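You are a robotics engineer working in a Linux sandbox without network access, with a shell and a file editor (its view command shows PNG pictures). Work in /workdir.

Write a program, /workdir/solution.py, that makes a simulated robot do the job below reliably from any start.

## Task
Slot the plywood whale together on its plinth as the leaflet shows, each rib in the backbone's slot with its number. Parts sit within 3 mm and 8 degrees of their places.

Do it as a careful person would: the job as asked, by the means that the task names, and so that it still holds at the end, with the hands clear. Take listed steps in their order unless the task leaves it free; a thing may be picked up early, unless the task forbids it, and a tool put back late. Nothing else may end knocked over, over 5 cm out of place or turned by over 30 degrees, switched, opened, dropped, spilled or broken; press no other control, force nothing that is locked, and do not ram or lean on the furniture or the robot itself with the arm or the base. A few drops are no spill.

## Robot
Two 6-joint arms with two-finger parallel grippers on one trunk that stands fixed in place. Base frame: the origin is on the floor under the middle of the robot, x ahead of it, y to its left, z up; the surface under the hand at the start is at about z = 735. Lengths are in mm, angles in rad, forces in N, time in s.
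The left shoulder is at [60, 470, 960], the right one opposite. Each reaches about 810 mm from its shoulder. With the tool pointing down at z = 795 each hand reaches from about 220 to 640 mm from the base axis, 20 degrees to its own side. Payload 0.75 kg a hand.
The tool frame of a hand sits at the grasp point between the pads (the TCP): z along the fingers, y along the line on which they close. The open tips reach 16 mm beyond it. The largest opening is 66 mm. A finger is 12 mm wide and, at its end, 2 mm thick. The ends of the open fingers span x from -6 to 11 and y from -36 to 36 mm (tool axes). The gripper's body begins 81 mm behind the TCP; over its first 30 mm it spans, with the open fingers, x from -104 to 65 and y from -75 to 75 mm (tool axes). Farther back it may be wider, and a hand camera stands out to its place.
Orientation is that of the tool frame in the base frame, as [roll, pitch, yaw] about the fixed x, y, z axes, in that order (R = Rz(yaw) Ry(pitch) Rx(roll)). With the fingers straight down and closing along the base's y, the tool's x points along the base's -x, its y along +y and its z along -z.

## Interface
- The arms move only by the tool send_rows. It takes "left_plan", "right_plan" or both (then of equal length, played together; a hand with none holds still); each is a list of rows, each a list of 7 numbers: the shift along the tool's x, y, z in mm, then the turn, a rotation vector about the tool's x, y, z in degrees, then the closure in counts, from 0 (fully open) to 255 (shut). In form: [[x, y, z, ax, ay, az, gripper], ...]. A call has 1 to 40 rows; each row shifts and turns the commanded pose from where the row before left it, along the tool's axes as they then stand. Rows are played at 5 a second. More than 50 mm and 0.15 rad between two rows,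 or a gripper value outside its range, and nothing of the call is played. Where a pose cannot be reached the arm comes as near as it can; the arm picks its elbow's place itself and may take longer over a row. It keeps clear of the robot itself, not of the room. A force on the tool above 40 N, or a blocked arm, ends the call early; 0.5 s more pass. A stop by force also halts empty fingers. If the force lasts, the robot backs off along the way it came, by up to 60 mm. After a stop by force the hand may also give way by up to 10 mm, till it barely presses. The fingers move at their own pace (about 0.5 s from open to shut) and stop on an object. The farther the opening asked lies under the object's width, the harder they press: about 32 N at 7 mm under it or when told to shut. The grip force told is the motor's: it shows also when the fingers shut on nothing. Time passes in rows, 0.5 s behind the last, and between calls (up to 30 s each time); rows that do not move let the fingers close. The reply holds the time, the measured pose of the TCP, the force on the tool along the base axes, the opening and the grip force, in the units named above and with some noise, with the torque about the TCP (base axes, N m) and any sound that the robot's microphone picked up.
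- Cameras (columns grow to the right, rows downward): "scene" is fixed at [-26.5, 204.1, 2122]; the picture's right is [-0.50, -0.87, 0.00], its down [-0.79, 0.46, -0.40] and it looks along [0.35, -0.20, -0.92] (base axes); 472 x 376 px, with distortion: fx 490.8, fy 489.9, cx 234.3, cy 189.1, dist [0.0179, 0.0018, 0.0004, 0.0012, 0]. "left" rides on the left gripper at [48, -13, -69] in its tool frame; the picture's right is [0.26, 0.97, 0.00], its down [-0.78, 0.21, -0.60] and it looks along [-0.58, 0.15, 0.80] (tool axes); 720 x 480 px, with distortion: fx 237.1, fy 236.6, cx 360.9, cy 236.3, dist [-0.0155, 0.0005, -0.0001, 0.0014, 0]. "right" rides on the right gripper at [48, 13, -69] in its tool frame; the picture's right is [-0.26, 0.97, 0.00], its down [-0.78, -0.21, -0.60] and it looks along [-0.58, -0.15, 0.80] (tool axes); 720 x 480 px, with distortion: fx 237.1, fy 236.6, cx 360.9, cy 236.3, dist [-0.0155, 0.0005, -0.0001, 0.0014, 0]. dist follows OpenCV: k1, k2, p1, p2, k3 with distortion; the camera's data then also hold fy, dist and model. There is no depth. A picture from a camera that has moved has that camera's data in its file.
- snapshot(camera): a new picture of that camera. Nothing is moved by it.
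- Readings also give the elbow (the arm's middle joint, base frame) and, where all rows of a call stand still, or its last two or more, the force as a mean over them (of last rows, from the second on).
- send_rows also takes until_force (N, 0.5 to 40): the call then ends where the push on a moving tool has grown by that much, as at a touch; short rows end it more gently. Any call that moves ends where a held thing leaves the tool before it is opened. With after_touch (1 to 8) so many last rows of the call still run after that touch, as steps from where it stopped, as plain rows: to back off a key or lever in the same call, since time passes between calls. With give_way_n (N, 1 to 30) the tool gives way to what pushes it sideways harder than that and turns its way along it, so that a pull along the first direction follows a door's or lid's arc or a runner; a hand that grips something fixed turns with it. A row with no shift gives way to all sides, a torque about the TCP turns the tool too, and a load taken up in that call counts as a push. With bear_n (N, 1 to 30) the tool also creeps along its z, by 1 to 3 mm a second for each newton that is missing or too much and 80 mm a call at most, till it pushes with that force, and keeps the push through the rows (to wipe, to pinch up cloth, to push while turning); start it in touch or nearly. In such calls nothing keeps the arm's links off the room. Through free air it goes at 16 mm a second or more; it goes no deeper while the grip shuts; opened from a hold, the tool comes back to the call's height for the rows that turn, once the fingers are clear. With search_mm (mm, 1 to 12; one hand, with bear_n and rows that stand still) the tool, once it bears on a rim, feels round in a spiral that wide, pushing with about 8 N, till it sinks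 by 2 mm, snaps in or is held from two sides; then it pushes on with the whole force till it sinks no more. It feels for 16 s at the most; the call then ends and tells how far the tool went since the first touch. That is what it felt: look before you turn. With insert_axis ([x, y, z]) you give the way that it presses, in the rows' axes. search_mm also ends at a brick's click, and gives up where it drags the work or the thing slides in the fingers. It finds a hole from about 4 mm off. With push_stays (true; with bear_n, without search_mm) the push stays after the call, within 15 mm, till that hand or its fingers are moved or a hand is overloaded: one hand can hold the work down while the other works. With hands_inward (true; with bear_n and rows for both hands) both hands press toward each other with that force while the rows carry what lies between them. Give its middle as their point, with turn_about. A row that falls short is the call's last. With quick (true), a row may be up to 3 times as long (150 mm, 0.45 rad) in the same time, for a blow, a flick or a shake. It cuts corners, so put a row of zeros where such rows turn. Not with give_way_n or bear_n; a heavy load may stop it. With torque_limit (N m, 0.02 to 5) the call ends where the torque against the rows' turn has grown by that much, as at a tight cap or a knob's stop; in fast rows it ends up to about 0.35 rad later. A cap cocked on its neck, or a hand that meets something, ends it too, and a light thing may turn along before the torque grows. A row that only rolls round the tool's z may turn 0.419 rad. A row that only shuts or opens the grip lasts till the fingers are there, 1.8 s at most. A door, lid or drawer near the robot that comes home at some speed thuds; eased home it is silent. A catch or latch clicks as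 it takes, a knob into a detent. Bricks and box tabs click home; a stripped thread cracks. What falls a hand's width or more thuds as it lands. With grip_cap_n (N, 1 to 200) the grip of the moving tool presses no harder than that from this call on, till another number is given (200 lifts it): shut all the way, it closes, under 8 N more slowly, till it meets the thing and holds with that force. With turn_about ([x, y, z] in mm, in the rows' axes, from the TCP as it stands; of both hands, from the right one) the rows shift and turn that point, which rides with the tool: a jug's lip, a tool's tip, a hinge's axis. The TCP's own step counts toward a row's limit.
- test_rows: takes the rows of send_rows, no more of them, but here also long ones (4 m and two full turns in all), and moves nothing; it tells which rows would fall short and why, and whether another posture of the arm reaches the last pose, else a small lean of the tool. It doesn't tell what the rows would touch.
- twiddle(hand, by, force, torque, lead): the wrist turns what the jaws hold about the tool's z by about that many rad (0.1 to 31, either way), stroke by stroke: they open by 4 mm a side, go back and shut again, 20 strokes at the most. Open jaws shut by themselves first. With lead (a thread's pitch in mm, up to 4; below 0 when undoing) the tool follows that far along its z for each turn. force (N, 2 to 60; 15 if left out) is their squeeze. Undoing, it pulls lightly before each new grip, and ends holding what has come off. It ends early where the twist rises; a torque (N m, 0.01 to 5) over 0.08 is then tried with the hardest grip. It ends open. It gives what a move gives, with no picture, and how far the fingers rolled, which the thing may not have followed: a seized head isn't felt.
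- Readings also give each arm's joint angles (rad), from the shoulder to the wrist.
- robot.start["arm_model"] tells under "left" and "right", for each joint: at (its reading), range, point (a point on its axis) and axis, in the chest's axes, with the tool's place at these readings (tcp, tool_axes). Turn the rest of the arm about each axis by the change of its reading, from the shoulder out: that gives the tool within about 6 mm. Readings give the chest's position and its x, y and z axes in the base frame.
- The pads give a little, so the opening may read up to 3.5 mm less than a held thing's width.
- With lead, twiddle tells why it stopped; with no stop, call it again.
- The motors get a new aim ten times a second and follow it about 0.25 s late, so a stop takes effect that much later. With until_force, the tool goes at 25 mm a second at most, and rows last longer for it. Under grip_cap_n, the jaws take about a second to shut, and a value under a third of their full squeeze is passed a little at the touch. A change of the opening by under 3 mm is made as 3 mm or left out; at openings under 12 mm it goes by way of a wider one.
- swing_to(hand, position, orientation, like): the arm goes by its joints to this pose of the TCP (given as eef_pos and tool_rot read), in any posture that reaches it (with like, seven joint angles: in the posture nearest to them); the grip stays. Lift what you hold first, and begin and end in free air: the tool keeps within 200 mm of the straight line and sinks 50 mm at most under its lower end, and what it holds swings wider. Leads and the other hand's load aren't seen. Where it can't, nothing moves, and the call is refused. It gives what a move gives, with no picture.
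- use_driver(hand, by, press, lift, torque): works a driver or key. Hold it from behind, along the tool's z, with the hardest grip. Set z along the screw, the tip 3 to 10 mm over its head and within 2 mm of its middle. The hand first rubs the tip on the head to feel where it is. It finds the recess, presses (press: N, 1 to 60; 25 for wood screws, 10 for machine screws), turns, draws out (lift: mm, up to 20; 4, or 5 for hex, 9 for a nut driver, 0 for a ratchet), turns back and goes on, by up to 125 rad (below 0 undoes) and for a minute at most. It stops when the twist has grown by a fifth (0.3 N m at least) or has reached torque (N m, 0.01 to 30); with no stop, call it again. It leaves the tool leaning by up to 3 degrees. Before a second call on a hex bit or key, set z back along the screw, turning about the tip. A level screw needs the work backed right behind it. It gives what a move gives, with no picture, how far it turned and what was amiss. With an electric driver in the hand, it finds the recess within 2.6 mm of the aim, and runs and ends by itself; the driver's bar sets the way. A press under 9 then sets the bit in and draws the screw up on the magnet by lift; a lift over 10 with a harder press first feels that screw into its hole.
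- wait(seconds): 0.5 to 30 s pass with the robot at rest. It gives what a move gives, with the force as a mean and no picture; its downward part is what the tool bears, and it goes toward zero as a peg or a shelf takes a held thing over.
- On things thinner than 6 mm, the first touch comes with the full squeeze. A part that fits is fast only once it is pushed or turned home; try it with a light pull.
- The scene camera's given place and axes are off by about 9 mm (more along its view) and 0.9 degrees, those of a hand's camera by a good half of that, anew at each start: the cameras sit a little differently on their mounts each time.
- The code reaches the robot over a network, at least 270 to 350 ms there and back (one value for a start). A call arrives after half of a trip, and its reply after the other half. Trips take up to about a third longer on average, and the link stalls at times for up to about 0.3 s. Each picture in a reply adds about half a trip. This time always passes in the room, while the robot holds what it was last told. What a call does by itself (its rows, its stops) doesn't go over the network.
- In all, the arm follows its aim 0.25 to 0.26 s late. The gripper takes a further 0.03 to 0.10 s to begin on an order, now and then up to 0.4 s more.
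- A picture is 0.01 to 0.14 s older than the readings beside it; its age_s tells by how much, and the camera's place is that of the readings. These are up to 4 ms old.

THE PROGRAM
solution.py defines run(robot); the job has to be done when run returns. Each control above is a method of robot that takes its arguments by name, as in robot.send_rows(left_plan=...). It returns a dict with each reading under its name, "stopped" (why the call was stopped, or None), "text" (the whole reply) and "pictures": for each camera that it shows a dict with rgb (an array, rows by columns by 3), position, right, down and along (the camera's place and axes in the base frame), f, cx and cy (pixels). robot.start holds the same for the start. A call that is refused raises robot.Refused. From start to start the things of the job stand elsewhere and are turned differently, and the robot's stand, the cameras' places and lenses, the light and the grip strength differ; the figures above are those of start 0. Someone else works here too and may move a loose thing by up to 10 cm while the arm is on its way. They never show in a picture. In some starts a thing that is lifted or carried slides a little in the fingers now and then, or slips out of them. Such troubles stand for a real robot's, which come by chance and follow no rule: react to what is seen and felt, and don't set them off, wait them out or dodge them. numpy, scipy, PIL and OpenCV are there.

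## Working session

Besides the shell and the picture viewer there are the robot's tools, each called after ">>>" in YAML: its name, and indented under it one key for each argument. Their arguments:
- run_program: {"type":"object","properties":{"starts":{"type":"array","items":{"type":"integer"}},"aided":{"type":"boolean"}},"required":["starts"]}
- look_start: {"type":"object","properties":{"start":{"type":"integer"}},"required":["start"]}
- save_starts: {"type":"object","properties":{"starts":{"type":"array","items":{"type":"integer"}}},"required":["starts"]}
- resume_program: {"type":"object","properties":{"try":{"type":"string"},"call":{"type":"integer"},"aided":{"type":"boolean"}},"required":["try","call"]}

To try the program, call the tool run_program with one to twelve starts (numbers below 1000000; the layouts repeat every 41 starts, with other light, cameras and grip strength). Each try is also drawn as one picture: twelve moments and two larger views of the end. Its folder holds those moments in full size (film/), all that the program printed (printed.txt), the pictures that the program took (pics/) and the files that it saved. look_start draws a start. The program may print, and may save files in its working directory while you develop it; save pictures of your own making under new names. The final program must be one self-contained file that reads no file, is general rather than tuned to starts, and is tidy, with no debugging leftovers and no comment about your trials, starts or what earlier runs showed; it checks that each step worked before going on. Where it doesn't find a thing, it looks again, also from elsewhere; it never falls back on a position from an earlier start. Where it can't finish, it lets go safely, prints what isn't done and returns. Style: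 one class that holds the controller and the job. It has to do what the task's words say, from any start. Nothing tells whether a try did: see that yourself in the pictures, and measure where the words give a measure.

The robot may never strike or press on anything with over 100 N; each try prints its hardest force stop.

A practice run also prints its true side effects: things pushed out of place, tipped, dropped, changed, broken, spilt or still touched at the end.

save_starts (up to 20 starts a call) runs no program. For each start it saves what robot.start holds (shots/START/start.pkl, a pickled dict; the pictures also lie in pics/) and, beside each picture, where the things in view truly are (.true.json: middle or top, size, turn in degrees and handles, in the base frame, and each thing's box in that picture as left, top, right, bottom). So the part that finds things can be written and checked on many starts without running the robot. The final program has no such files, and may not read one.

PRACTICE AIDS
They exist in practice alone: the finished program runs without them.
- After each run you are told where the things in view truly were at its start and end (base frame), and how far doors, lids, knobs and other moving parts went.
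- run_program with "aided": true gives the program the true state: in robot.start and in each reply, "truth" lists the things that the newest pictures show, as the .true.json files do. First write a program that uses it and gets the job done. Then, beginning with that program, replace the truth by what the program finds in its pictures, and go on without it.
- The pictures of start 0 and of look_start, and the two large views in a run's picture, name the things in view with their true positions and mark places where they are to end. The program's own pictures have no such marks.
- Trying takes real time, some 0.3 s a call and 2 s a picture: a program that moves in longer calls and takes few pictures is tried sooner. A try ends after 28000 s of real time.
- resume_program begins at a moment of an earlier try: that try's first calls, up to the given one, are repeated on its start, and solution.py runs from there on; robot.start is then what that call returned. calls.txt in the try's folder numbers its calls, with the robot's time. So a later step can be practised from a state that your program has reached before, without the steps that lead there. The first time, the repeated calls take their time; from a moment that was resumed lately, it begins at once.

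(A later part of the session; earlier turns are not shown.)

```bash
cd /workdir && ls && wc -l src/*.py && cat build.sh
```

```text
F.pkl
G6.pkl
ba2.py
base.py
bone.pkl
bone2.pkl
build.sh
cal.pkl
cal2.pkl
cams.pkl
cm.py
dev.py
ed.py
ex_a.py
ex_b.py
ex_c.py
ex_d.py
ex_e.py
ex_f.py
exp
fake.py
fing.pkl
fluke.pkl
fv.py
held.pkl
id1.py
id2.py
id3.py
id4.py
id5.py
ih.sh
ja.py
jp.py
jumps.py
kin.py
lg.sh
lib.py
mounts.pkl
mv.py
old
parts.pkl
parts.py
pics
pl.py
rackfr.pkl
rk.py
runs
shots
shp.py
sl.py
sm.sh
solution.py
src
ss.py
st.py
start0
t.py
t2.py
t3.py
t4.py
v
vw.py
worlds.pkl
zm.py
  305 src/a_geom.py
  262 src/b_model.py
  317 src/c_vision.py
  349 src/d_core.py
  109 src/e_plan.py
  494 src/f_job.py
   53 src/x_log.py
   22 src/y_drop.py
 1911 total
#!/bin/bash
cd /workdir; cat src/[a-w]_*.py > solution.py; for f in "$@"; do cat $f >> solution.py; done; python -c "import ast;ast.parse(open('solution.py').read())"
```

```bash
cd /workdir && cat src/f_job.py
```

```text
    # ------------------------------------------------------------ finding the kit

    @staticmethod
    def play_of(name):
        """How loosely a part sits in a slot."""
        if name == "fluke":
            return spread((1, 0.3, 1), (0.5, 2, 0.5))
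        if name == "backbone":
            return spread((1, 0.2, 0.3), (0.7, 0.15, 0.15))
        return spread((0.3, 0.15, 0.2), (0.7, 0.4, 0.25))

    def carriers(self, name):
        """A thing and all that it stands on, down to the table or a hand."""
        parent = self.nodes[name].parent
        return [name] + (self.carriers(parent) if parent in SHAPES else [])

    def held_by(self, hand):
        return [name for name in self.family(hand) if name in SHAPES]

    def allow_for(self, name, size):
        """Allows that a thing has slid in the fingers, in its slot or over the table by about `size` mm."""
        node = self.nodes[name]
        if node.parent in HANDS:
            wobble = min(size, 1) if self.arms[node.parent].grasp.width < 7 else size
            self.loosen(name, spread((size, 0.05 * wobble, size), (0.2 * wobble, 2 * size, 0.2 * wobble)), inv(node.place) @ PAD)
        elif name in STATIONS:
            self.loosen(name, spread((1, 1, 0), (0, 0, 0.4)) * size)
        elif node.parent is None:
            self.loosen(name, spread(0.5, 1) * size, move(*SHAPES[name].points.mean(0)))
        else:
            self.loosen(name, self.play_of(name) * size / 3)
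            if node.parent == SEATS[name][0]:
                self.loosen(name, spread((0, 0, 0.5), (0, 0.4, 0)) * size)

    def look(self, hand, *names):
        """Corrects the estimate by a picture from a hand, and checks that these things are where it has them.

        Where one of them, or what it stands on, or the hand's load is not met as expected, a wider fit is tried.
        Gives the edge samples of the fit.
        """
        keys = list(dict.fromkeys(key for name in (*names, *self.held_by(hand)) for key in self.carriers(name)))
        wanted = list(dict.fromkeys(member for key in keys for member in self.family(key)))
        for name in wanted:
            if self.nodes[name].parent:
                self.loosen(name, spread(0.05, 0.05))

        def share(samples, key):
            own = samples.names == key
            return share_met(samples.hit[own]) if own.sum() > 20 else family_share(samples, key)

        def family_share(samples, key):
            return share_met(samples.hit[np.isin(samples.names, self.family(key))])

        view, before = self.picture(hand), self.remember()
        best = self.register(view, wanted)
        for size in (3, 10):
            doubtful = [key for key in keys if share(best, key) < 0.6]
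            if not doubtful:
                break
            kept = self.remember()
            self.recall(before)
            for key in doubtful:
                self.allow_for(key, size)
            again = self.register(view, wanted)
            if sum(max(share(again, key), 0.45) - max(share(best, key), 0.45) for key in keys) > 0.15:
                best = again
            else:
                self.recall(kept)
        say('   shares', *[f'{key.replace(" ", "")}:{share(best, key):.2f}/{(best.names == key).sum()}' for key in keys if share(best, key) < 0.7])
        for key in reversed(keys):
            if max(share(best, key), family_share(best, key)) < 0.28 and key not in self.held_by(hand):
                self.recall(before)
                self.missing.add(key)
                raise Trouble(f"the {key} is not where it was")
        return best

    def park(self, hand):
        tool = facing((300, SIDE[hand] * 560, 1000), 0)
        if apart(self.where(hand), tool) > 50:
            self.travel(hand, tool)

    def view_from(self, hand, target, distance, yaw, pitch, back=0):
        """Points a hand at a target, or from `back` mm nearer past it; turns and leans it otherwise where it must."""
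        changes = sorted(product((0, -20, -40, -60), (0, 10, -10, 20, 30, 45), (0, 50, 100)), key=np.linalg.norm)
        tools = (facing(target, distance, SIDE[hand] * (yaw + inward), pitch + lean) @ move(back + nearer)
                 for inward, lean, nearer in changes)
        tool = next((tool for tool in tools if self.margin(hand, tool) > 3), None)
        if tool is None:
            raise Trouble(f"the {hand} hand cannot look that far")
        self.park(OTHER[hand])
        self.travel(hand, tool, None if self.held_by(hand) else 66)

    def locate(self, name, hand=None):
        """Finds a thing on the table from above it, anywhere within a hand's length of its estimate.

        The backbone on its rest looks much the same one slot farther on, so that is tried as well.
        """
        for distance, yaw, pitch in ((240, 0, 0), (180, -35, 15), (290, -15, 20)):
            middle = apply(self.where(name), SHAPES[name].points.mean(0))
            hand = hand or HANDS[int(middle[1] < 0)]
            self.view_from(hand, middle, distance, yaw, pitch, 60)
            view, before, fits = self.picture(hand), self.remember(), []
            places = self.where(name), self.search(view, name, 90, np.arange(-15, 16, 5))[1]
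            for place, along in product(places, (0, -24, 24) if name == "rest" else (0,)):
                if apart(self.where(name), place @ move(along)) > 10:
                    self.allow_for(name, 15)
                self.observe(name, view.eye, place @ move(along), spread(6, 2.5))
                fits.append((share_met(self.register(view, self.family(name)).hit), self.remember()))
                self.recall(before)
            share, memory = best_of(fits)
            say('locate', name, np.round([fit[0] for fit in fits], 2), deg(inv(places[0]) @ places[1]))
            if share > 0.75:
                self.recall(memory)
                self.missing.discard(name)
                return
        self.missing.add(name)
        raise Trouble(f"the {name} is not to be found")

    def survey(self):
        """Finds the plinth, the racks and the rest of the kit from above, and then from near by."""
        for hand in HANDS:
            self.calibrate_fingers(hand)
            self.park(hand)
        view = self.picture("scene")
        for name, (guess, span, angle) in STATIONS.items():
            place = self.where("plinth") @ move(*guess) if guess else move(460, 20, TABLE_TOP) @ turn("z", -90)
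            self.attach(name, None, place, spread((span, span, 0), (0, 0, angle)))
            for part, (store, spot, _) in STORES.items():
                if store == name:
                    self.attach(part, name, spot, self.play_of(part))
            score, place = self.search(view, name, span, np.arange(-angle, angle + 1, 5))
            self.observe(name, view.eye, place, spread(4, 2))
            say('found', name, round(score, 2), deg(place))
        self.attach("leaflet", None, self.where("rest") @ move(0, 28), np.zeros(6))
        for hand in HANDS:
            self.locate("plinth", hand)
            for distance, yaw, pitch in ((170, -30, 20), (130, -60, 15), (130, -90, 30), (130, 0, 30)):
                self.view_from(hand, apply(self.where("plinth"), (-SIDE[hand] * 70, 0, 20)), distance, yaw, pitch)
                self.look(hand, "plinth")
            self.locate(hand + " rack")
        self.locate("rest")
        self.locate("block")
        self.attach("leaflet", None, self.where("rest") @ move(0, 28), np.zeros(6))

    def survey_again(self):
        """Looks from above whether anything on the table has been moved, and finds it anew if so."""
        for hand in HANDS:
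            self.park(hand)
        view = self.picture("scene")
        names = [name for name in STATIONS if name == "plinth" or len(self.family(name)) > 1]
        for name in names:
            score, place = self.search(view, name, 130, np.arange(-45, 46, 5))
            say('found again', name, round(score, 2), deg(inv(self.where(name)) @ place))
            if score > 0.5 and apart(self.where(name), place) > 15:
                self.attach(name, None, place, spread((100, 100, 0), (0, 0, 20)))
                self.observe(name, view.eye, place, spread(4, 2))
                self.missing.add(name)
            else:
                self.allow_for(name, 3)
        for name in names:
            if name in self.missing:
                self.locate(name)

    def recognise(self, view, name, spot):
        """Tries where a part may be in a view: as estimated, in its store, in its seat or lying about a spot."""
        node, before, middle = self.nodes[name], self.remember(), move(*SHAPES[name].points.mean(0))
        others = [(shape, place) for other, shape, place in self.bodies(view, []) if other != name]
        guesses = [(node.parent, node.place, spread(2, 3)), (*STORES[name][:2], spread(1.5, 2)),
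                   (*SEATS[name][:2], spread((1, 1, 3), 2))]
        for height in (0, 18):
            place = lying_place(view, self.where(view.eye), others, name, move(*spot, TABLE_TOP + height))
            guesses += [(None, place, spread(3, 3)), (None, place, spread(6, 12))]
        best = (0, before)
        for parent, place, sigma in guesses:
            self.attach(name, parent, place, sigma, middle)
            hits = self.register(view, [name]).hit
            say('  guess', parent, hits.sum(), len(hits), deg(self.where(name)))
            best = best_of([best, (hits.sum() - 0.6 * len(hits) - 5, self.remember())])
            self.recall(before)
        self.recall(best[1])
        return best[0] > 0

    def find_part(self, name):
        """Looks for a part where it was last, then at its store and its seat, and then all over the table."""
        last, store = self.where(name)[:2, 3], (self.where(STORES[name][0]) @ STORES[name][1])[:2, 3]
        views = [(last, 0), (last, -60), (store, 0), (self.seat(name)[:2, 3], -30)]
        views += [(spot, 0) for spot in sorted(TABLE_SPOTS, key=lambda spot: np.linalg.norm(spot - last))[:16]]
        for spot, yaw in views:
            hand = HANDS[int(spot[1] < 0)]
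            self.view_from(hand, (*spot, TABLE_TOP + 60), 150, yaw, 10, 30)
            if self.recognise(self.picture(hand), name, spot):
                self.missing.discard(name)
                return
        raise Trouble(f"the {name} is not to be found")

    # ------------------------------------------------------------ handling a part

    def holds(self, hand):
        arm = self.arms[hand]
        return arm.grasp is not None and -max(3, arm.grasp.width / 6) < arm.opening - arm.grasp.width < 3

    def roomy_opening(self, hand, name, grasp, tool):
        """An opening that leaves the fingers about as far from a part as from its neighbours."""
        obstacles = self.obstacles(hand, [name])
        extras = [extra for extra in (18, 14, 11, 8) if extra <= grasp.slack
                  and self.clearance(hand_solids(grasp.width + extra), tool, obstacles) > extra / 3]
        return grasp.width + max(extras, default=min(grasp.slack, 7))

    def grip(self, hand, name, grasp, way):
        """Comes in along `way`, looking, and shuts the fingers on a part; checks that they have it."""
        def goal(back):
            return move(*(-back * way)) @ self.where(name) @ grasp.tool @ PAD

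        arm = self.arms[hand]
        arm.way_out = -way
        for back, stride in ((30, 15), (14, 7), (5, 4), (0, 3)):
            self.look(hand, name)
            self.advance(hand, PAD, goal(back), way, stride, back > 10)
            if (goal(back) - self.where(hand) @ PAD)[:3, 3] @ way > 2.2 + back / 4:
                raise Trouble(f"the fingers do not get to the {name}")
        self.trim(hand, PAD, goal(0), way, 1.2)
        say('   grip miss', deg(inv(goal(0)) @ self.where(hand) @ PAD))
        arm.grasp = grasp
        self.play(hand, [], 0, still=3)
        if not self.holds(hand):
            raise Trouble(f"the fingers have missed the {name}")
        place = PAD @ twist(untwist(inv(self.where(hand) @ PAD) @ goal(0)) * (1, 0, 1, 0, 1, 0)) @ inv(grasp.tool @ PAD)
        sigma = spread((1, 0.25, 1), (0.6, 2, 0.5)) if grasp.width < 7 else spread((1, 0.7, 1), (2.5, 2, 2))
        self.attach(name, hand, place, sigma, inv(place) @ PAD)

    def let_go(self, hand, name):
        """Opens the fingers and draws the hand out."""
        arm = self.arms[hand]
        grasp, arm.grasp = arm.grasp, None
        if grasp.axial:
            arm.way_out = -self.where(hand)[:3, 2]
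        self.relax(hand)
        self.play(hand, [], self.roomy_opening(hand, name, grasp, self.where(hand)), still=3)
        self.back_off(hand, 26)

    def reach_for(self, hand, name, grasp):
        tool = self.where(name) @ grasp.tool
        way = tool[:3, 2] if grasp.axial else -UP
        self.park(OTHER[hand])
        self.travel(hand, raised(self.arms[hand], move(*(-85 * way)) @ tool, 0), self.roomy_opening(hand, name, grasp, tool))
        self.grip(hand, name, grasp, way)
        self.arms[hand].way_out = UP

    def pick(self, hand, name, grasp):
        below = self.carriers(name)[1:]
        self.reach_for(hand, name, grasp)
        for thing in below:
            self.allow_for(thing, 0.5)
        self.back_off(hand, 8 + (SEATS[name][2][0] if "plinth" in below else STORES[name][2]), 50)
        self.check_load(hand, name, *below)

    def check_load(self, hand, name, *others):
        if not self.holds(hand):
            raise Trouble(f"the {name} has slipped out of the fingers")
        self.look(hand, *others)
        say('   in hand', deg(inv(PAD) @ self.nodes[name].place @ self.arms[hand].grasp.tool @ PAD))

    def hand_over(self, hand, name, grasp, place):
        """Passes a part to this hand from the other, at a place in the air."""
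        giver = OTHER[hand]
        self.park(hand)
        self.travel(giver, place @ inv(self.nodes[name].place))
        self.check_load(giver, name)
        tool = self.where(name) @ grasp.tool
        self.travel(hand, tool @ move(z=-60), grasp.width + min(grasp.slack, 12))
        self.grip(hand, name, grasp, tool[:3, 2])
        self.arms[hand].way_out, self.arms[giver].way_out = None, -self.where(giver)[:3, 2]
        self.let_go(giver, name)
        self.park(giver)
        self.allow_for(name, 1)
        self.check_load(hand, name)

    def steady(self, name, turned):
        """Sets the free hand's fingertips on the whale's back where a part might tip it."""
        hand, support, _ = STEADY[name]
        tool = None if self.held_by(hand) else self.steadying_pose(name, turned)
        say('   steadying', tool is not None)
        if tool is not None:
            tips = inv(self.where(support)) @ tool @ PAD
            self.travel(hand, raised(self.arms[hand], tool, 60), 0)
            self.arms[hand].way_out = UP
            for height, stride in ((14, 12), (0, 4)):
                self.look(hand, support)
                self.advance(hand, PAD, move(z=height) @ self.where(support) @ tips, -UP, stride, height > 0)
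            say('   steady miss', deg(inv(self.where(support) @ tips) @ self.where(hand) @ PAD))
        return tool is not None

    def touched(self, name):
        """Allows for what a part in the fingers, and the work that it has met, may have given."""
        self.allow_for(name, 0.6)
        self.allow_for("plinth", 0.4)
        if name == "backbone" or SEATS[name][0] == "backbone":
            for member in ("backbone", *LEG_SLOTS):
                if self.nodes[member].parent == "plinth":
                    self.loosen(member, self.play_of(member))
        if SEATS[name][0] == "backbone":
            self.loosen("backbone", spread(0, (0, 1, 0)), move(np.clip(SEATS[name][1][0, 3], *LEG_SLOTS.values())))

    def lower(self, hand, name, turned):
        """Takes a held part through the mouths of its slots toward its seat; tells whether it is well inside."""
        parent, _, gates = SEATS[name]
        for height in (*[gate + 4 for gate in gates], max(gates[-1] - 7, 1), 1):
            for _ in range(2):
                above = self.where(name)[2, 3] - self.seat(name)[2, 3]
                if above < height + 1.5:
                    break
                free = height > gates[0]
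                seat = self.seat(name) if above > gates[-1] - 3 else self.home(name)
                self.advance(hand, self.nodes[name].place, move(z=height) @ seat @ turned, -UP, 6 if free else 3, free)
                if not free:
                    self.touched(name)
                self.check_load(hand, name, parent)
                say('   at', round(height), deg(inv(move(z=height) @ self.seat(name) @ turned) @ self.where(name)),
                    'seat off', (self.seat(name) - self.home(name))[:3, 3])
            if self.where(name)[2, 3] - self.seat(name)[2, 3] > max(height + 3, gates[-1] - 5.5):
                return False
        return True

    def set_in(self, hand, name, turned):
        """Lowers a part into its seat, anew each time that it catches, and lets go."""
        def goal(height):
            return move(z=height) @ self.seat(name) @ turned

        arm, (parent, spot, gates) = self.arms[hand], SEATS[name]
        self.park(OTHER[hand])
        self.travel(hand, raised(arm, goal(gates[0]) @ inv(self.nodes[name].place), 70))
        steadied = name in STEADY and self.steady(name, turned)
        for _ in range(4):
            arm.way_out = UP
            self.check_load(hand, name, parent)
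            self.advance(hand, self.nodes[name].place, goal(gates[0] + 18), -UP, 14)
            self.check_load(hand, name, parent)
            if self.lower(hand, name, turned):
                break
            self.back_off(hand, goal(gates[0] + 8)[2, 3] - self.where(name)[2, 3], 20)
            self.touched(name)
        else:
            raise Trouble(f"the {name} does not go into its seat")
        self.attach(name, parent, spot @ turned, self.play_of(name) * 2)
        self.let_go(hand, name)
        if steadied:
            self.back_off(OTHER[hand], 5, 55)
        self.loosen(name, spread((0, 0, 2), (0, 1.5, 0)))
        self.look(hand, name)
        say('   placed', deg(inv(spot @ turned) @ self.nodes[name].place), 'backbone', deg(inv(self.seat('backbone')) @ self.where('backbone')))

    def put_down(self, hand):
        """Sets what a hand holds down on the freest place between a rack and the plinth or the backbone's rest."""
        arm, name, solids, obstacles = self.arms[hand], self.held_by(hand)[0], self.load(hand), self.obstacles(hand)
        corners = np.vstack([apply(place, shape.points) for shape, place in solids])
        spots = [between(self.where(side + " rack"), self.where(middle), part)[:2, 3]
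                 for side, middle, part in product(HANDS, ("plinth", "rest"), np.arange(0.25, 0.7, 0.05))]
        tools = [facing((*spot, TABLE_TOP + 2), corners[:, 2].max(), yaw) for spot in spots for yaw in (0, -90, 90)]
        tool = max(tools, key=lambda tool: min(self.margin(hand, tool),
                                               self.clearance(solids, move(z=20) @ tool, obstacles)))
        self.travel(hand, raised(arm, tool, 60))
        arm.way_out = UP
        self.advance(hand, PAD, tool @ PAD, -UP, 8, False)
        self.attach(name, None, self.where(name), spread(5, 10))
        self.missing.add(name)
        self.let_go(hand, name)

    def draw_in_plinth(self):
        """Slides the plinth a little toward the robot, by the name plate that stands in it."""
        name = "name plate"
        place, grasps = self.nodes[name].place, self.grasps[name]
        costs = {hand: self.efforts(hand, name, grasps, self.where(name), 0, 8) for hand in HANDS}
        _, hand, k = min((cost + grasp.cost, hand, k) for hand in HANDS for k, (cost, grasp) in enumerate(zip(costs[hand], grasps)))
        self.reach_for(hand, name, grasps[k])
        self.attach(name, "plinth", place, self.play_of(name))
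        start, inward = self.where(hand), -self.where("plinth")[:3, 1]
        room = (self.where("block") - self.where("plinth"))[:3, 3] @ inward - 102
        for aim in range(5, 65, 5):
            self.steer(hand, PAD, move(*(inward * aim)) @ start @ PAD, inward, False)
            if (self.where(hand) - start)[:3, 3] @ inward > min(room, 30):
                break
        self.nodes["plinth"].place = move(*(self.where(hand) - start)[:2, 3]) @ self.where("plinth")
        self.allow_for("plinth", 5)
        self.let_go(hand, name)
        self.look(hand, name)

    # ------------------------------------------------------------ the job

    def seated(self, name):
        parent, spot, _ = SEATS[name]
        node = self.nodes[name]
        return name not in self.missing and node.parent == parent and node.place[2, 3] - spot[2, 3] < 2.2

    def install(self, name):
        """Brings a part to its seat, from wherever it is."""
        if name in self.missing:
            self.find_part(name)
        if self.seated(name):
            return
        for hand in HANDS:
            if self.held_by(hand) and name not in self.held_by(hand):
                self.put_down(hand)
        chain, turned = self.plan(name)
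        say('=====', name, [(h, deg(g.tool @ PAD), g.width) for h, g, _ in chain])
        for _, grasp, _ in chain:
            grasp.cost += 2
        if self.nodes[name].parent not in HANDS:
            self.pick(chain[0][0], name, chain[0][1])
        for hand, grasp, place in chain[1:]:
            self.hand_over(hand, name, grasp, place)
        self.set_in(chain[-1][0], name, turned)
        if name == "name plate" and self.seated(name) and self.where("plinth")[0, 3] > 480:
            self.draw_in_plinth()

    def inspect(self):
        """Looks the whale over from both sides; a part whose edges are mostly not met counts as missing."""
        looks = []
        for hand in HANDS:
            for x, y, yaw, pitch in ((60, 0, -20, 30), (170, 0, -50, 30), (110, 50, -90, 10)):
                self.view_from(hand, apply(self.where("plinth"), (-SIDE[hand] * x, y, 90)), 130, yaw, pitch)
                looks.append(self.look(hand, "backbone"))
            self.park(hand)
        for name in SEATS:
            say('   pooled', name, round(share_met(np.concatenate([samples.hit[samples.names == name] for samples in looks])), 2), sum((s.names == name).sum() for s in looks))
            if share_met(np.concatenate([samples.hit[samples.names == name] for samples in looks])) < 0.35:
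                self.missing.add(name)
        for name in SEATS:
            say('   final', name, min((deg(inv(self.home(name) @ turn("z", t)) @ self.where(name)) for t in (0, 180)), key=lambda d: abs(d[3:]).max()))

    def clear_hands(self):
        """Gets the hands out of their work after a step that failed; each keeps what it still holds."""
        for hand, arm in self.arms.items():
            if self.held_by(hand) and not self.holds(hand):
                name = self.held_by(hand)[0]
                self.attach(name, None, move(*self.where(name)[:2, 3], TABLE_TOP + 3) @ turn("x", 90), spread(5, 10))
                self.missing.add(name)
            if arm.grasp is not None and not self.held_by(hand):
                grasp, arm.grasp = arm.grasp, None
                self.play(hand, [], grasp.width + min(grasp.slack, 8), still=3)
            if arm.way_out is not None:
                self.back_off(hand, 30, 50)

    def undone(self):
        return [name for name in SEATS if name not in self.nodes or not self.seated(name)]

    def build(self):
        """Takes the steps in their order; after one that fails it clears the hands, looks anew and goes on."""
        attempts, surveyed, failed = Counter(), False, False
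        while True:
            name = next(iter(self.undone()), None)
            attempts[name] += 1
            if attempts[name] > MOST_ATTEMPTS + (name == next(iter(SEATS))):
                return
            try:
                if failed:
                    self.clear_hands()
                    if surveyed:
                        self.survey_again()
                failed = False
                if not surveyed:
                    self.survey()
                    surveyed = True
                elif name:
                    self.install(name)
                else:
                    self.inspect()
                    if not self.undone():
                        return
            except Trouble as trouble:
                print(f"Trying again: {trouble}")
                failed = True
                if surveyed and name and self.nodes[name].parent not in HANDS:
                    self.missing.add(name)

    def finish(self):
        """Leaves the hands empty and clear, and tells what is not done."""
        for hand in HANDS:
            try:
                self.clear_hands()
                if self.held_by(hand):
                    self.put_down(hand)
                self.park(hand)
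            except Trouble as trouble:
                print(f"The {hand} hand is not clear: {trouble}")
        print(f"Not in place: {', '.join(self.undone())}." if self.undone() else "The whale is built.")


def run(robot):
    builder = WhaleBuilder(robot)
    try:
        builder.build()
    finally:
        builder.finish()
```

```bash
cd /workdir && cat src/d_core.py src/e_plan.py
```

```text
# ---------------------------------------------------------------- the controller and the job

HANDS = ("left", "right")
SIDE = {"left": 1, "right": -1}
OTHER = {"left": "right", "right": "left"}
GRIP_COUNTS = ((0, 8.0, 18.9, 34.9, 49.9, 65.9), (255, 225, 180, 120, 60, 0))
UP = np.array([0.0, 0.0, 1.0])
HAND_OVER_COST = 8.0
MOST_ATTEMPTS = 6

# What stands on the table: about where (seen from the plinth), how far from there (mm) and how much turned (degrees).
STATIONS = {"plinth": (None, 220, 25), "rest": ((20, 135), 100, 20), "block": ((70, -140), 150, 40),
            "left rack": ((-370, 50), 170, 40), "right rack": ((380, 50), 170, 40)}

# Where to look for a part that is lost.
TABLE_SPOTS = sorted(product((300, 440, 580), range(-560, 561, 160)), key=lambda spot: abs(spot[1]) + spot[0])


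class Trouble(Exception):
    """A step did not work out."""


class WhaleBuilder:
    """Keeps one estimate of where the hands, the cameras and all the things truly are, and builds by it.

    Each of them is a node with a place in its parent's frame. All their errors share one
    covariance, and every picture narrows it.
    """

    def __init__(self, robot):
        self.robot = robot
        self.nodes, self.arms, self.covariance = {}, {}, np.zeros((0, 0))
        self.grasps = {name: list(grasps_of(name, face_grasps, edge_grasps)) for name in SEATS}
        self.flat_grasps = {name: list(grasps_of(name, flat_grasps)) for name in SEATS}
        self.missing = set()
        start = robot.start
        chest = pose(start["chest position"], np.transpose(start["chest axes"]))
        for hand in HANDS:
            reading = self.reading_in(start, hand)
            arm = self.arms[hand] = arm_geometry(start["arm_model"][hand], chest)
            arm.command, arm.reading, arm.grip, arm.grasp, arm.way_out = reading, reading, 0, None, None
            arm.habits, arm.doubt = np.r_[np.zeros(6), FRICTION], np.diag(np.r_[np.full(6, 0.015), FRICTION / 6] ** 2)
            self.add_node(hand, None, reading, ARM_ERRORS)
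            self.add_node(hand + " camera", hand, inv(reading) @ make_view(start["pictures"][hand]).pose,
                          spread((4, 4, 10), 0.5))
        self.add_node("scene camera", None, make_view(start["pictures"]["scene"]).pose, spread((9, 9, 15), 0.9))
        self.add_node("trunk", None, chest, np.zeros(6))
        self.take_readings(start)

    # ------------------------------------------------------------ where things are

    def add_node(self, name, parent, place, sigma):
        first = len(self.covariance)
        self.covariance = block_diag(self.covariance, np.diag(sigma ** 2))
        self.nodes[name] = Record(parent=parent, place=place, basis=np.eye(6),
                                  errors=np.zeros(len(sigma)), span=slice(first, first + len(sigma)))

    def where(self, name):
        node = self.nodes[name]
        return self.where(node.parent) @ node.place if node.parent else node.place

    def slopes(self, name):
        """How a node twists, in the base frame, with each of the errors."""
        node = self.nodes[name]
        slopes = self.slopes(node.parent) if node.parent else np.zeros((6, len(self.covariance)))
        slopes[:, node.span] += adjoint(self.where(name)) @ node.basis
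        return slopes

    def family(self, name):
        """A node and all that rides on it."""
        return [name] + [member for child, node in self.nodes.items() if node.parent == name
                         for member in self.family(child)]

    def correct(self, errors):
        for node in self.nodes.values():
            node.errors = node.errors + errors[node.span]
            node.place = node.place @ twist(node.basis @ errors[node.span])
        for hand, arm in self.arms.items():
            self.nodes[hand].place = self.tool_for(hand, arm.reading)

    def loosen(self, name, sigma, about=np.eye(4)):
        """Allows that a node has twisted by about sigma, about a frame given in its own."""
        first, root = self.nodes[name].span.start, adjoint(about) * sigma
        self.covariance[first:first + 6, first:first + 6] += root @ root.T

    def attach(self, name, parent, place, sigma, about=np.eye(4)):
        if name not in self.nodes:
            self.add_node(name, parent, place, np.zeros(6))
        node = self.nodes[name]
        node.parent, node.place = parent, place
        self.covariance[node.span] = self.covariance[:, node.span] = 0
        self.loosen(name, sigma, about)

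    def remember(self):
        return self.covariance.copy(), {name: Record(**vars(node)) for name, node in self.nodes.items()}

    def recall(self, memory):
        self.covariance = memory[0].copy()
        self.nodes = {name: Record(**vars(node)) for name, node in memory[1].items()}

    @staticmethod
    def reading_in(reply, hand):
        return pose(reply[hand + "_eef_pos"], Rotation.from_euler("xyz", reply[hand + "_tool_rot"]).as_matrix())

    def take_readings(self, reply):
        for hand, arm in self.arms.items():
            reading, node = self.reading_in(reply, hand), self.nodes[hand]
            self.loosen(hand, spread(0.5, 0.2) * np.sqrt(min(apart(arm.reading, reading) / 150, 1)))
            arm.reading, arm.opening = reading, reply[hand + "_opening"]
            node.place, node.basis = true_tool(arm, reading, node.errors)

    def tool_for(self, hand, reading):
        return true_tool(self.arms[hand], reading, self.nodes[hand].errors)[0]

    def reading_for(self, hand, tool):
        """What the arm reads when its tool is truly at this pose."""
        reading = tool
        for _ in range(3):
            reading = reading @ inv(self.tool_for(hand, reading)) @ tool
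        return reading

    # ------------------------------------------------------------ looking

    def picture(self, camera):
        view = make_view(self.robot.snapshot(camera=camera)["pictures"][camera])
        view.eye, view.opening = camera + " camera", {hand: arm.opening for hand, arm in self.arms.items()}
        return view

    def bodies(self, view, wanted):
        """All that may show in a view, as (name of its node, mesh, pose)."""
        bodies = [(name, SHAPES[name], self.where(name)) for name in self.nodes if name in SHAPES and name != "leaflet"]
        for hand, opening in view.opening.items():
            own = view.eye in self.family(hand)
            solids = jaws(opening, "shown" if hand in wanted else "mask") if own else hand_solids(opening, "mask")
            bodies += [(hand, shape, self.where(hand) @ place) for shape, place in solids]
        return bodies

    def register(self, view, wanted):
        """Corrects the estimate by the edges of the wanted things; tells how many of each one's were met."""
        def relative(name, place):
            return adjoint(inv(place)) @ (self.slopes(name) - self.slopes(view.eye))

        scale = np.array([1, 1, 1, 60, 60, 60])[:, None]
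        seen = np.vstack([scale * relative(name, self.where(name)) for name in wanted])
        variances, directions = np.linalg.eigh(seen @ self.covariance @ seen.T)
        free = variances > 0.02 ** 2
        gain = self.covariance @ seen.T @ directions[:, free] / np.sqrt(variances[free])
        state, reach = np.zeros(free.sum()), 60
        while True:
            bodies, eye = self.bodies(view, wanted), inv(self.where(view.eye))
            chosen = [k for k, body in enumerate(bodies) if body[0] in wanted]
            samples = refine(view, [(shape, eye @ place) for _, shape, place in bodies], chosen,
                             {k: relative(bodies[k][0], bodies[k][2]) @ gain for k in chosen}, state, reach)
            self.correct(gain @ (samples.state - state))
            if samples.reach <= 3:
                break
            state, reach = samples.state, 12 if samples.reach > 20 else 6 if samples.reach > 7 else 3
        self.covariance -= gain @ (np.eye(len(state)) - np.linalg.inv(samples.info)) @ gain.T
        samples.names = np.array([body[0] for body in bodies])[samples.body]
        return samples

    def search(self, view, name, span, angles):
        """Finds a thing on the table within span of its estimate, by how it looks from above."""
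        eye, start, score = self.where(view.eye), self.where(name), 0
        bodies = [(SHAPES[member], self.where(member)) for member in self.family(name)]
        points = np.vstack([apply(inv(level(start, 0)) @ place, shape.points) for shape, place in bodies])
        middle = level(start, 0) @ move(*(points[:, :2].min(0) + points[:, :2].max(0)) / 2, np.median(points[:, 2]))
        cell = max(1.5, np.linalg.norm(middle[:3, 3] - eye[:3, 3]) / view.focal[0])
        shift = np.eye(4)
        for span, angles in ((span, angles), (15, np.arange(-6, 6.1, 1.5))):
            score, step = best_match(view, eye, [(shape, shift @ place) for shape, place in bodies],
                                     shift @ middle, span, angles, cell)
            shift = step @ shift
        return score, shift @ start

    def observe(self, name, eye, place, sigma):
        """Takes in that a thing looks to lie at this place on the table from this camera."""
        rows = [0, 1, 5]
        for _ in range(2):
            now = self.where(name)
            seen = (adjoint(inv(now)) @ (self.slopes(name) - self.slopes(eye)))[rows]
            gain = self.covariance @ seen.T @ np.linalg.inv(seen @ self.covariance @ seen.T + np.diag(sigma[rows] ** 2))
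            relative = inv(self.where(eye)) @ place
            self.correct(gain @ untwist(inv(now) @ place)[rows])
            place = self.where(eye) @ relative
        self.covariance -= gain @ seen @ self.covariance

    # ------------------------------------------------------------ moving

    def play(self, hand, commands, opening=None, pace=30.0, still=2, free=False):
        """Sends the commanded pose through these poses, by at most `pace` mm a row."""
        arm, poses = self.arms[hand], []
        if opening is not None:
            arm.grip = int(round(np.interp(opening, *GRIP_COUNTS)))
        last, start = arm.command, arm.reading
        for goal in commands:
            step = untwist(inv(last) @ goal)
            count = int(np.ceil(max(np.linalg.norm(step[:3]) / pace, np.linalg.norm(step[3:]) / min(0.13, pace / 100))))
            poses += [between(last, goal, (k + 1) / count) for k in range(count)]
            last = goal
        poses += [last] * still
        for first in range(0, len(poses), 40):
            rows, before = [], arm.command
            for goal in poses[first:first + 40]:
                step = untwist(inv(arm.command) @ goal)
                shift, degrees = step[:3].round(1), np.degrees(step[3:]).round(2)
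                rows.append([*shift.tolist(), *degrees.tolist(), arm.grip])
                arm.command = arm.command @ twist(np.r_[shift, np.radians(degrees)])
            try:
                reply = self.robot.send_rows(**{hand + "_plan": rows})
            except self.robot.Refused as refusal:
                arm.command = before
                raise Trouble(f"a move of the {hand} arm was refused: {refusal}") from refusal
            self.take_readings(reply)
            if reply["stopped"] or "out of reach" in reply["text"]:
                arm.command = arm.reading
                raise Trouble(f"the {hand} arm stopped short: {reply['stopped'] or 'out of reach'}")
        if free:
            learn_habits(arm, [joints_for(arm, step) for step in (start, *poses)], joints_for(arm, arm.reading))

    def steer(self, hand, focus, goal, way, free=True):
        """Takes a frame that rides on the tool to a goal near by, exactly across `way` and fairly so along it.

        The command is the one that does best over the likely cases of the soft joints.
        """
        arm, along = self.arms[hand], goal[:3, :3].T @ way
        now = joints_for(arm, arm.reading)
        wanted = joints_for(arm, raised(arm, self.reading_for(hand, goal @ inv(focus)), 0))
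        weights = block_diag(np.eye(3) - 0.45 * np.outer(along, along), np.eye(3) * 70)
        levers, cases = weights @ adjoint(inv(focus)) @ joint_axes(arm, wanted), joint_cases(arm, wanted)

        def misses(push):
            return ((come_to_rest(cases, now, [now + push - arm.habits[:6]]) - wanted) @ levers.T).ravel()

        full = wanted - now + np.sign(wanted - now) * arm.habits[6:]
        fits = [least_squares(misses, full * used, x_scale=FRICTION, ftol=1e-3, method="lm")
                for used in (np.ones(6), (0, 1, 0, 1, 1, 1), (0, 1, 1, 1, 1, 1), (1, 1, 0, 1, 1, 1), (0, 0, 0, 1, 1, 1))]
        push = min(fits, key=lambda fit: fit.cost).x
        self.play(hand, [tool_at(arm, now + push - arm.habits[:6])], pace=15, free=free)

    def advance(self, hand, focus, goal, way, stride=4.0, free=True):
        """Takes a frame that rides on the tool along `way` to its goal, stride by stride; tells whether it got there.

        The aim never runs far ahead of the hand, so the push on an obstacle stays gentle.
        """
        def left():
            return (goal[:3, 3] - (self.where(hand) @ focus)[:3, 3]) @ way

        aim = least = left()
        idle = 0
        while idle < 3:
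            aim = aim - aim / np.ceil(aim / stride) if aim > 0.01 else min(aim, 0) - 1.5 * (least > 1.2)
            aim = max(aim, left() - stride - (5 if free else 2.5))
            self.steer(hand, focus, move(*(-aim * way)) @ goal, way, free)
            if left() < 1.2:
                return True
            idle = 0 if left() < least - 0.7 else idle + 1
            least = min(least, left())
        return False

    def trim(self, hand, focus, goal, way, within):
        """Steers again, a few times at most, while a frame that rides on the tool lies beside its goal."""
        for _ in range(3):
            if np.linalg.norm(np.cross((self.where(hand) @ focus - goal)[:3, 3], way)) < within:
                break
            self.steer(hand, focus, goal, way, False)

    def relax(self, hand):
        """Takes back what the arm presses with."""
        arm = self.arms[hand]
        self.play(hand, [tool_at(arm, joints_for(arm, arm.reading) - arm.habits[:6])], pace=10)

    def back_off(self, hand, careful, farther=45):
        """Draws the hand out of its work, in small strides for the first stretch."""
        arm, start = self.arms[hand], self.where(hand)
        way, arm.way_out = arm.way_out, None
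        self.relax(hand)
        self.advance(hand, PAD, move(*(careful * way)) @ start @ PAD, way, 6, False)
        self.steer(hand, PAD, raised(arm, move(*((careful + farther) * way)) @ start, 0) @ PAD, way)

    def margin(self, hand, tool):
        return reach_margin(self.arms[hand], self.reading_for(hand, tool))

    def obstacles(self, hand, ignore=()):
        """What a hand may run into: points all over the things, and the big convex things."""
        names = [name for name in self.nodes if name in SHAPES and name not in [*ignore, *self.family(hand)]]
        points = [apply(self.where(name), SKIN_POINTS[name]) for name in names]
        other = OTHER[hand]
        if other not in ignore:
            points.append(apply(self.where(other), hand_points(self.arms[other].opening)))
        return np.vstack(points), [(SHAPES[name], self.where(name)) for name in names if name in CONVEX]

    def load(self, hand):
        """The hand's solids, and boxes round what it holds."""
        return hand_solids(self.arms[hand].opening) + [(bounding_box(SHAPES[name]), self.nodes[name].place)
                                                       for name in self.family(hand) if name in SHAPES]

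    @staticmethod
    def clearance(solids, tool, obstacles):
        """How far solids that ride on the tool stay from the table and the obstacles."""
        points, convex = obstacles
        points = apply(inv(tool), points)
        own = np.vstack([apply(place, shape.points) for shape, place in solids])
        points = points[((points > own.min(0) - 40) & (points < own.max(0) + 40)).all(1)]
        corners = apply(tool, own)
        return min(40, corners[:, 2].min() - TABLE_TOP,
                   *[gap(shape, apply(inv(place), points)) for shape, place in solids],
                   *[gap(shape, apply(inv(place), corners)) for shape, place in convex])

    def travel(self, hand, tool, opening=None):
        """Goes to a pose in free air: up, over with all joints turning evenly, and down."""
        arm, solids, obstacles = self.arms[hand], self.load(hand), self.obstacles(hand)
        ends = arm.command, self.reading_for(hand, tool)
        routes = []
        for height in (0, 30, 60, 100, 150, 220):
            top = min(end[2, 3] for end in ends) + height
            start, goal = [raised(arm, end, max(top - end[2, 3], 0)) for end in ends]
            first, last = joints_for(arm, start), joints_for(arm, goal)
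            path = [between(ends[0], start, 0.5),
                    *[tool_at(arm, joints) for joints in np.linspace(first, last, int(abs(last - first).max() / 0.08) + 6)],
                    between(goal, ends[1], 0.5), ends[1]]
            room = min(self.clearance(solids, self.tool_for(hand, step), obstacles)
                       + max(0, 25 - min(apart(step, end) for end in ends) / 2) for step in path)
            routes.append((room, path))
            if room > 30:
                break
        room, path = best_of(routes)
        if room < 15:
            raise Trouble(f"the {hand} hand finds no free way")
        self.play(hand, path, opening, 40, free=True)

    def calibrate_fingers(self, hand):
        """Finds how the camera sits by the fingers' outline against the room."""
        self.travel(hand, facing((450, SIDE[hand] * 400, 1130), 0, pitch=50))
        views, fits = [], []
        for opening in (19, 40, 66):
            self.play(hand, [], opening, still=5)
            views.append(self.picture(hand))
        before = self.remember()
        for order in permutations(views):
            fits.append((np.mean([share_met(self.register(view, [hand]).hit) for view in order]), self.remember()))
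            self.recall(before)
        share, memory = best_of(fits)
        say('fingers', hand, np.round([fit[0] for fit in fits], 2))
        if share < 0.75:
            raise Trouble(f"the {hand} camera does not show its fingers as it should")
        self.recall(memory)

    # ------------------------------------------------------------ planning

    def seat(self, name):
        parent, place, _ = SEATS[name]
        return self.where(parent) @ place

    def home(self, name):
        """Where a part's seat is when all beneath it sits true."""
        return self.home(SEATS[name][0]) @ SEATS[name][1] if name in SEATS else self.where(name)

    def efforts(self, hand, name, grasps, place, lift, most_slack, care=25):
        """What it costs the hand to work with each grasp when the part is at this place; infinite where it cannot."""
        obstacles, costs = self.obstacles(hand, [name, OTHER[hand]]), np.full(len(grasps), np.inf)
        for k, grasp in enumerate(grasps):
            tool = place @ grasp.tool
            if tool[2, 2] > -0.2 or reach_margin(self.arms[hand], tool) < -30:
                continue
            reach = min(self.margin(hand, move(z=z) @ tool) for z in (0, lift))
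            if reach > 0:
                room = self.clearance(hand_solids(grasp.width + min(grasp.slack, most_slack)),
                                      tool @ move(z=-2.5 * grasp.axial), obstacles)
                if room > 1.5:
                    costs[k] = care / (reach + 3) + 6 / room
        return costs

    def meeting(self, grasps):
        """A place in the air where each hand can hold a part by its grasp, or None."""
        left, right = grasps["left"], grasps["right"]
        if left.tool[:3, 2] @ right.tool[:3, 2] > 0.35:
            return None
        for a, b in ((left, right), (right, left)):
            points = apply(inv(a.tool) @ b.tool, hand_points(b.width + min(b.slack, 12)))
            if any(gap(shape, apply(inv(place), points)) < 6 for shape, place in hand_solids(a.width + min(a.slack, 12))):
                return None
        directions = [right.tool[:3, 2] - left.tool[:3, 2], right.tool[:3, 2] + left.tool[:3, 2] + 1e-3 * left.tool[:3, 0]]
        middle, places = (left.tool[:3, 3] + right.tool[:3, 3]) / 2, []
        for pitch in (0, 25, 50, 75, 100):
            for skew in (0, -25, 25):
                aim = (turn("z", skew) @ turn("y", -pitch))[:3, :3]
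                rotation = Rotation.align_vectors([aim[:, 1], -aim[:, 2]], directions, [np.inf, 1])[0].as_matrix()
                place = pose((350 + pitch, 0, 960), rotation) @ move(*-middle)
                places.append((min(self.margin(hand, place @ grasps[hand].tool @ move(z=z))
                                   for hand in HANDS for z in (0, -60)), place))
        reach, place = best_of(places)
        return place if reach > 8 else None

    def steadying_pose(self, name, turned):
        """A pose of the free hand with its fingertips just over the whale's back, clear of the other's work; or None."""
        hand, support, spot = STEADY[name]
        spot, tips = apply(self.where(support), spot), np.vstack([shape.points for shape, _ in jaws(0, "solid")])
        work = self.seat(name) @ turned @ inv(self.nodes[name].place)
        points, convex = self.obstacles(hand, [OTHER[hand]])
        around = points[np.linalg.norm(points - spot, axis=1) > 25], convex
        busy = np.vstack([apply(move(z=z) @ work, hand_points(30)) for z in (0, 40, 80, 120)]), []
        best = (0, None)
        for yaw, pitch, roll in product((0, 30, 60, 90), (0, 20, 35, 50), (0, 20, 35, 50)):
            tool = facing(spot, 0, -SIDE[hand] * yaw, pitch, -SIDE[hand] * roll)
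            heights = apply(tool, tips)[:, 2]
            lowest = apply(tool, np.average(tips, 0, np.exp(heights.min() - heights)))
            tool = move(*(spot - lowest)[:2], spot[2] + 0.5 - heights.min()) @ tool
            merit = min(self.margin(hand, tool) / 2, 40 - 30 * (1 + tool[2, 2]))
            if merit > best[0]:
                merit = min(merit, 3 * self.clearance(hand_solids(0), tool, around) - 6,
                            self.clearance(hand_solids(0), tool, busy) - 10)
                best = best_of([best, (merit, tool)])
        self.steady_merit = best[0]
        return best[1]

    def plan(self, name):
        """The cheapest chain of grasps that brings a part, from hand to hand, to its seat.

        Gives the chain as (hand, grasp, place of the hand-over), and how the part is turned in its seat.
        """
        grasps, holder, queue = self.grasps[name], self.nodes[name].parent, []
        if holder in HANDS:
            grasps = [Record(**{**vars(self.arms[holder].grasp), "tool": inv(self.nodes[name].place)}), *grasps]
            queue.append((0, 0, ((holder, 0),)))
        else:
            grasps = grasps if holder else grasps + self.flat_grasps[name]
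            for hand in HANDS:
                for k, cost in enumerate(self.efforts(hand, name, grasps, self.where(name), 25, 16)):
                    if cost < np.inf:
                        heappush(queue, (0, cost + grasps[k].cost, ((hand, k),)))
        turns = [np.eye(4)] if name in ("backbone", "fluke", "name plate") else [np.eye(4), turn("z", 180)]
        seating = {hand: np.array([self.efforts(hand, name, grasps, self.seat(name) @ turned, SEATS[name][2][0] + 8, 7, 50)
                                   for turned in turns]) for hand in HANDS}
        if name in STEADY:
            seating[STEADY[name][0]] += HAND_OVER_COST
        best, reached = (np.inf, None), {}
        while queue and queue[0][0] < best[0]:
            _, cost, chain = heappop(queue)
            hand, k = chain[-1]
            if (hand, k) in reached:
                continue
            place = self.meeting({h: grasps[j] for h, j in chain[-2:]}) if len(chain) > 1 else np.eye(4)
            if place is None:
                continue
            reached[hand, k] = place
            best = min(best, (cost + seating[hand][:, k].min(), chain), key=lambda entry: entry[0])
            for j, onward in enumerate(seating[OTHER[hand]].min(0)):
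                total = cost + HAND_OVER_COST + grasps[j].cost
                if len(chain) < 4 and total < best[0]:
                    heappush(queue, (total + min(onward, HAND_OVER_COST), total, (*chain, (OTHER[hand], j))))
        if best[1] is None:
            raise Trouble(f"no hand can bring the {name} to its seat")
        hand, k = best[1][-1]
        self.plan_cost = best[0]
        return [(h, grasps[j], reached[h, j]) for h, j in best[1]], turns[seating[hand][:, k].argmin()]
```

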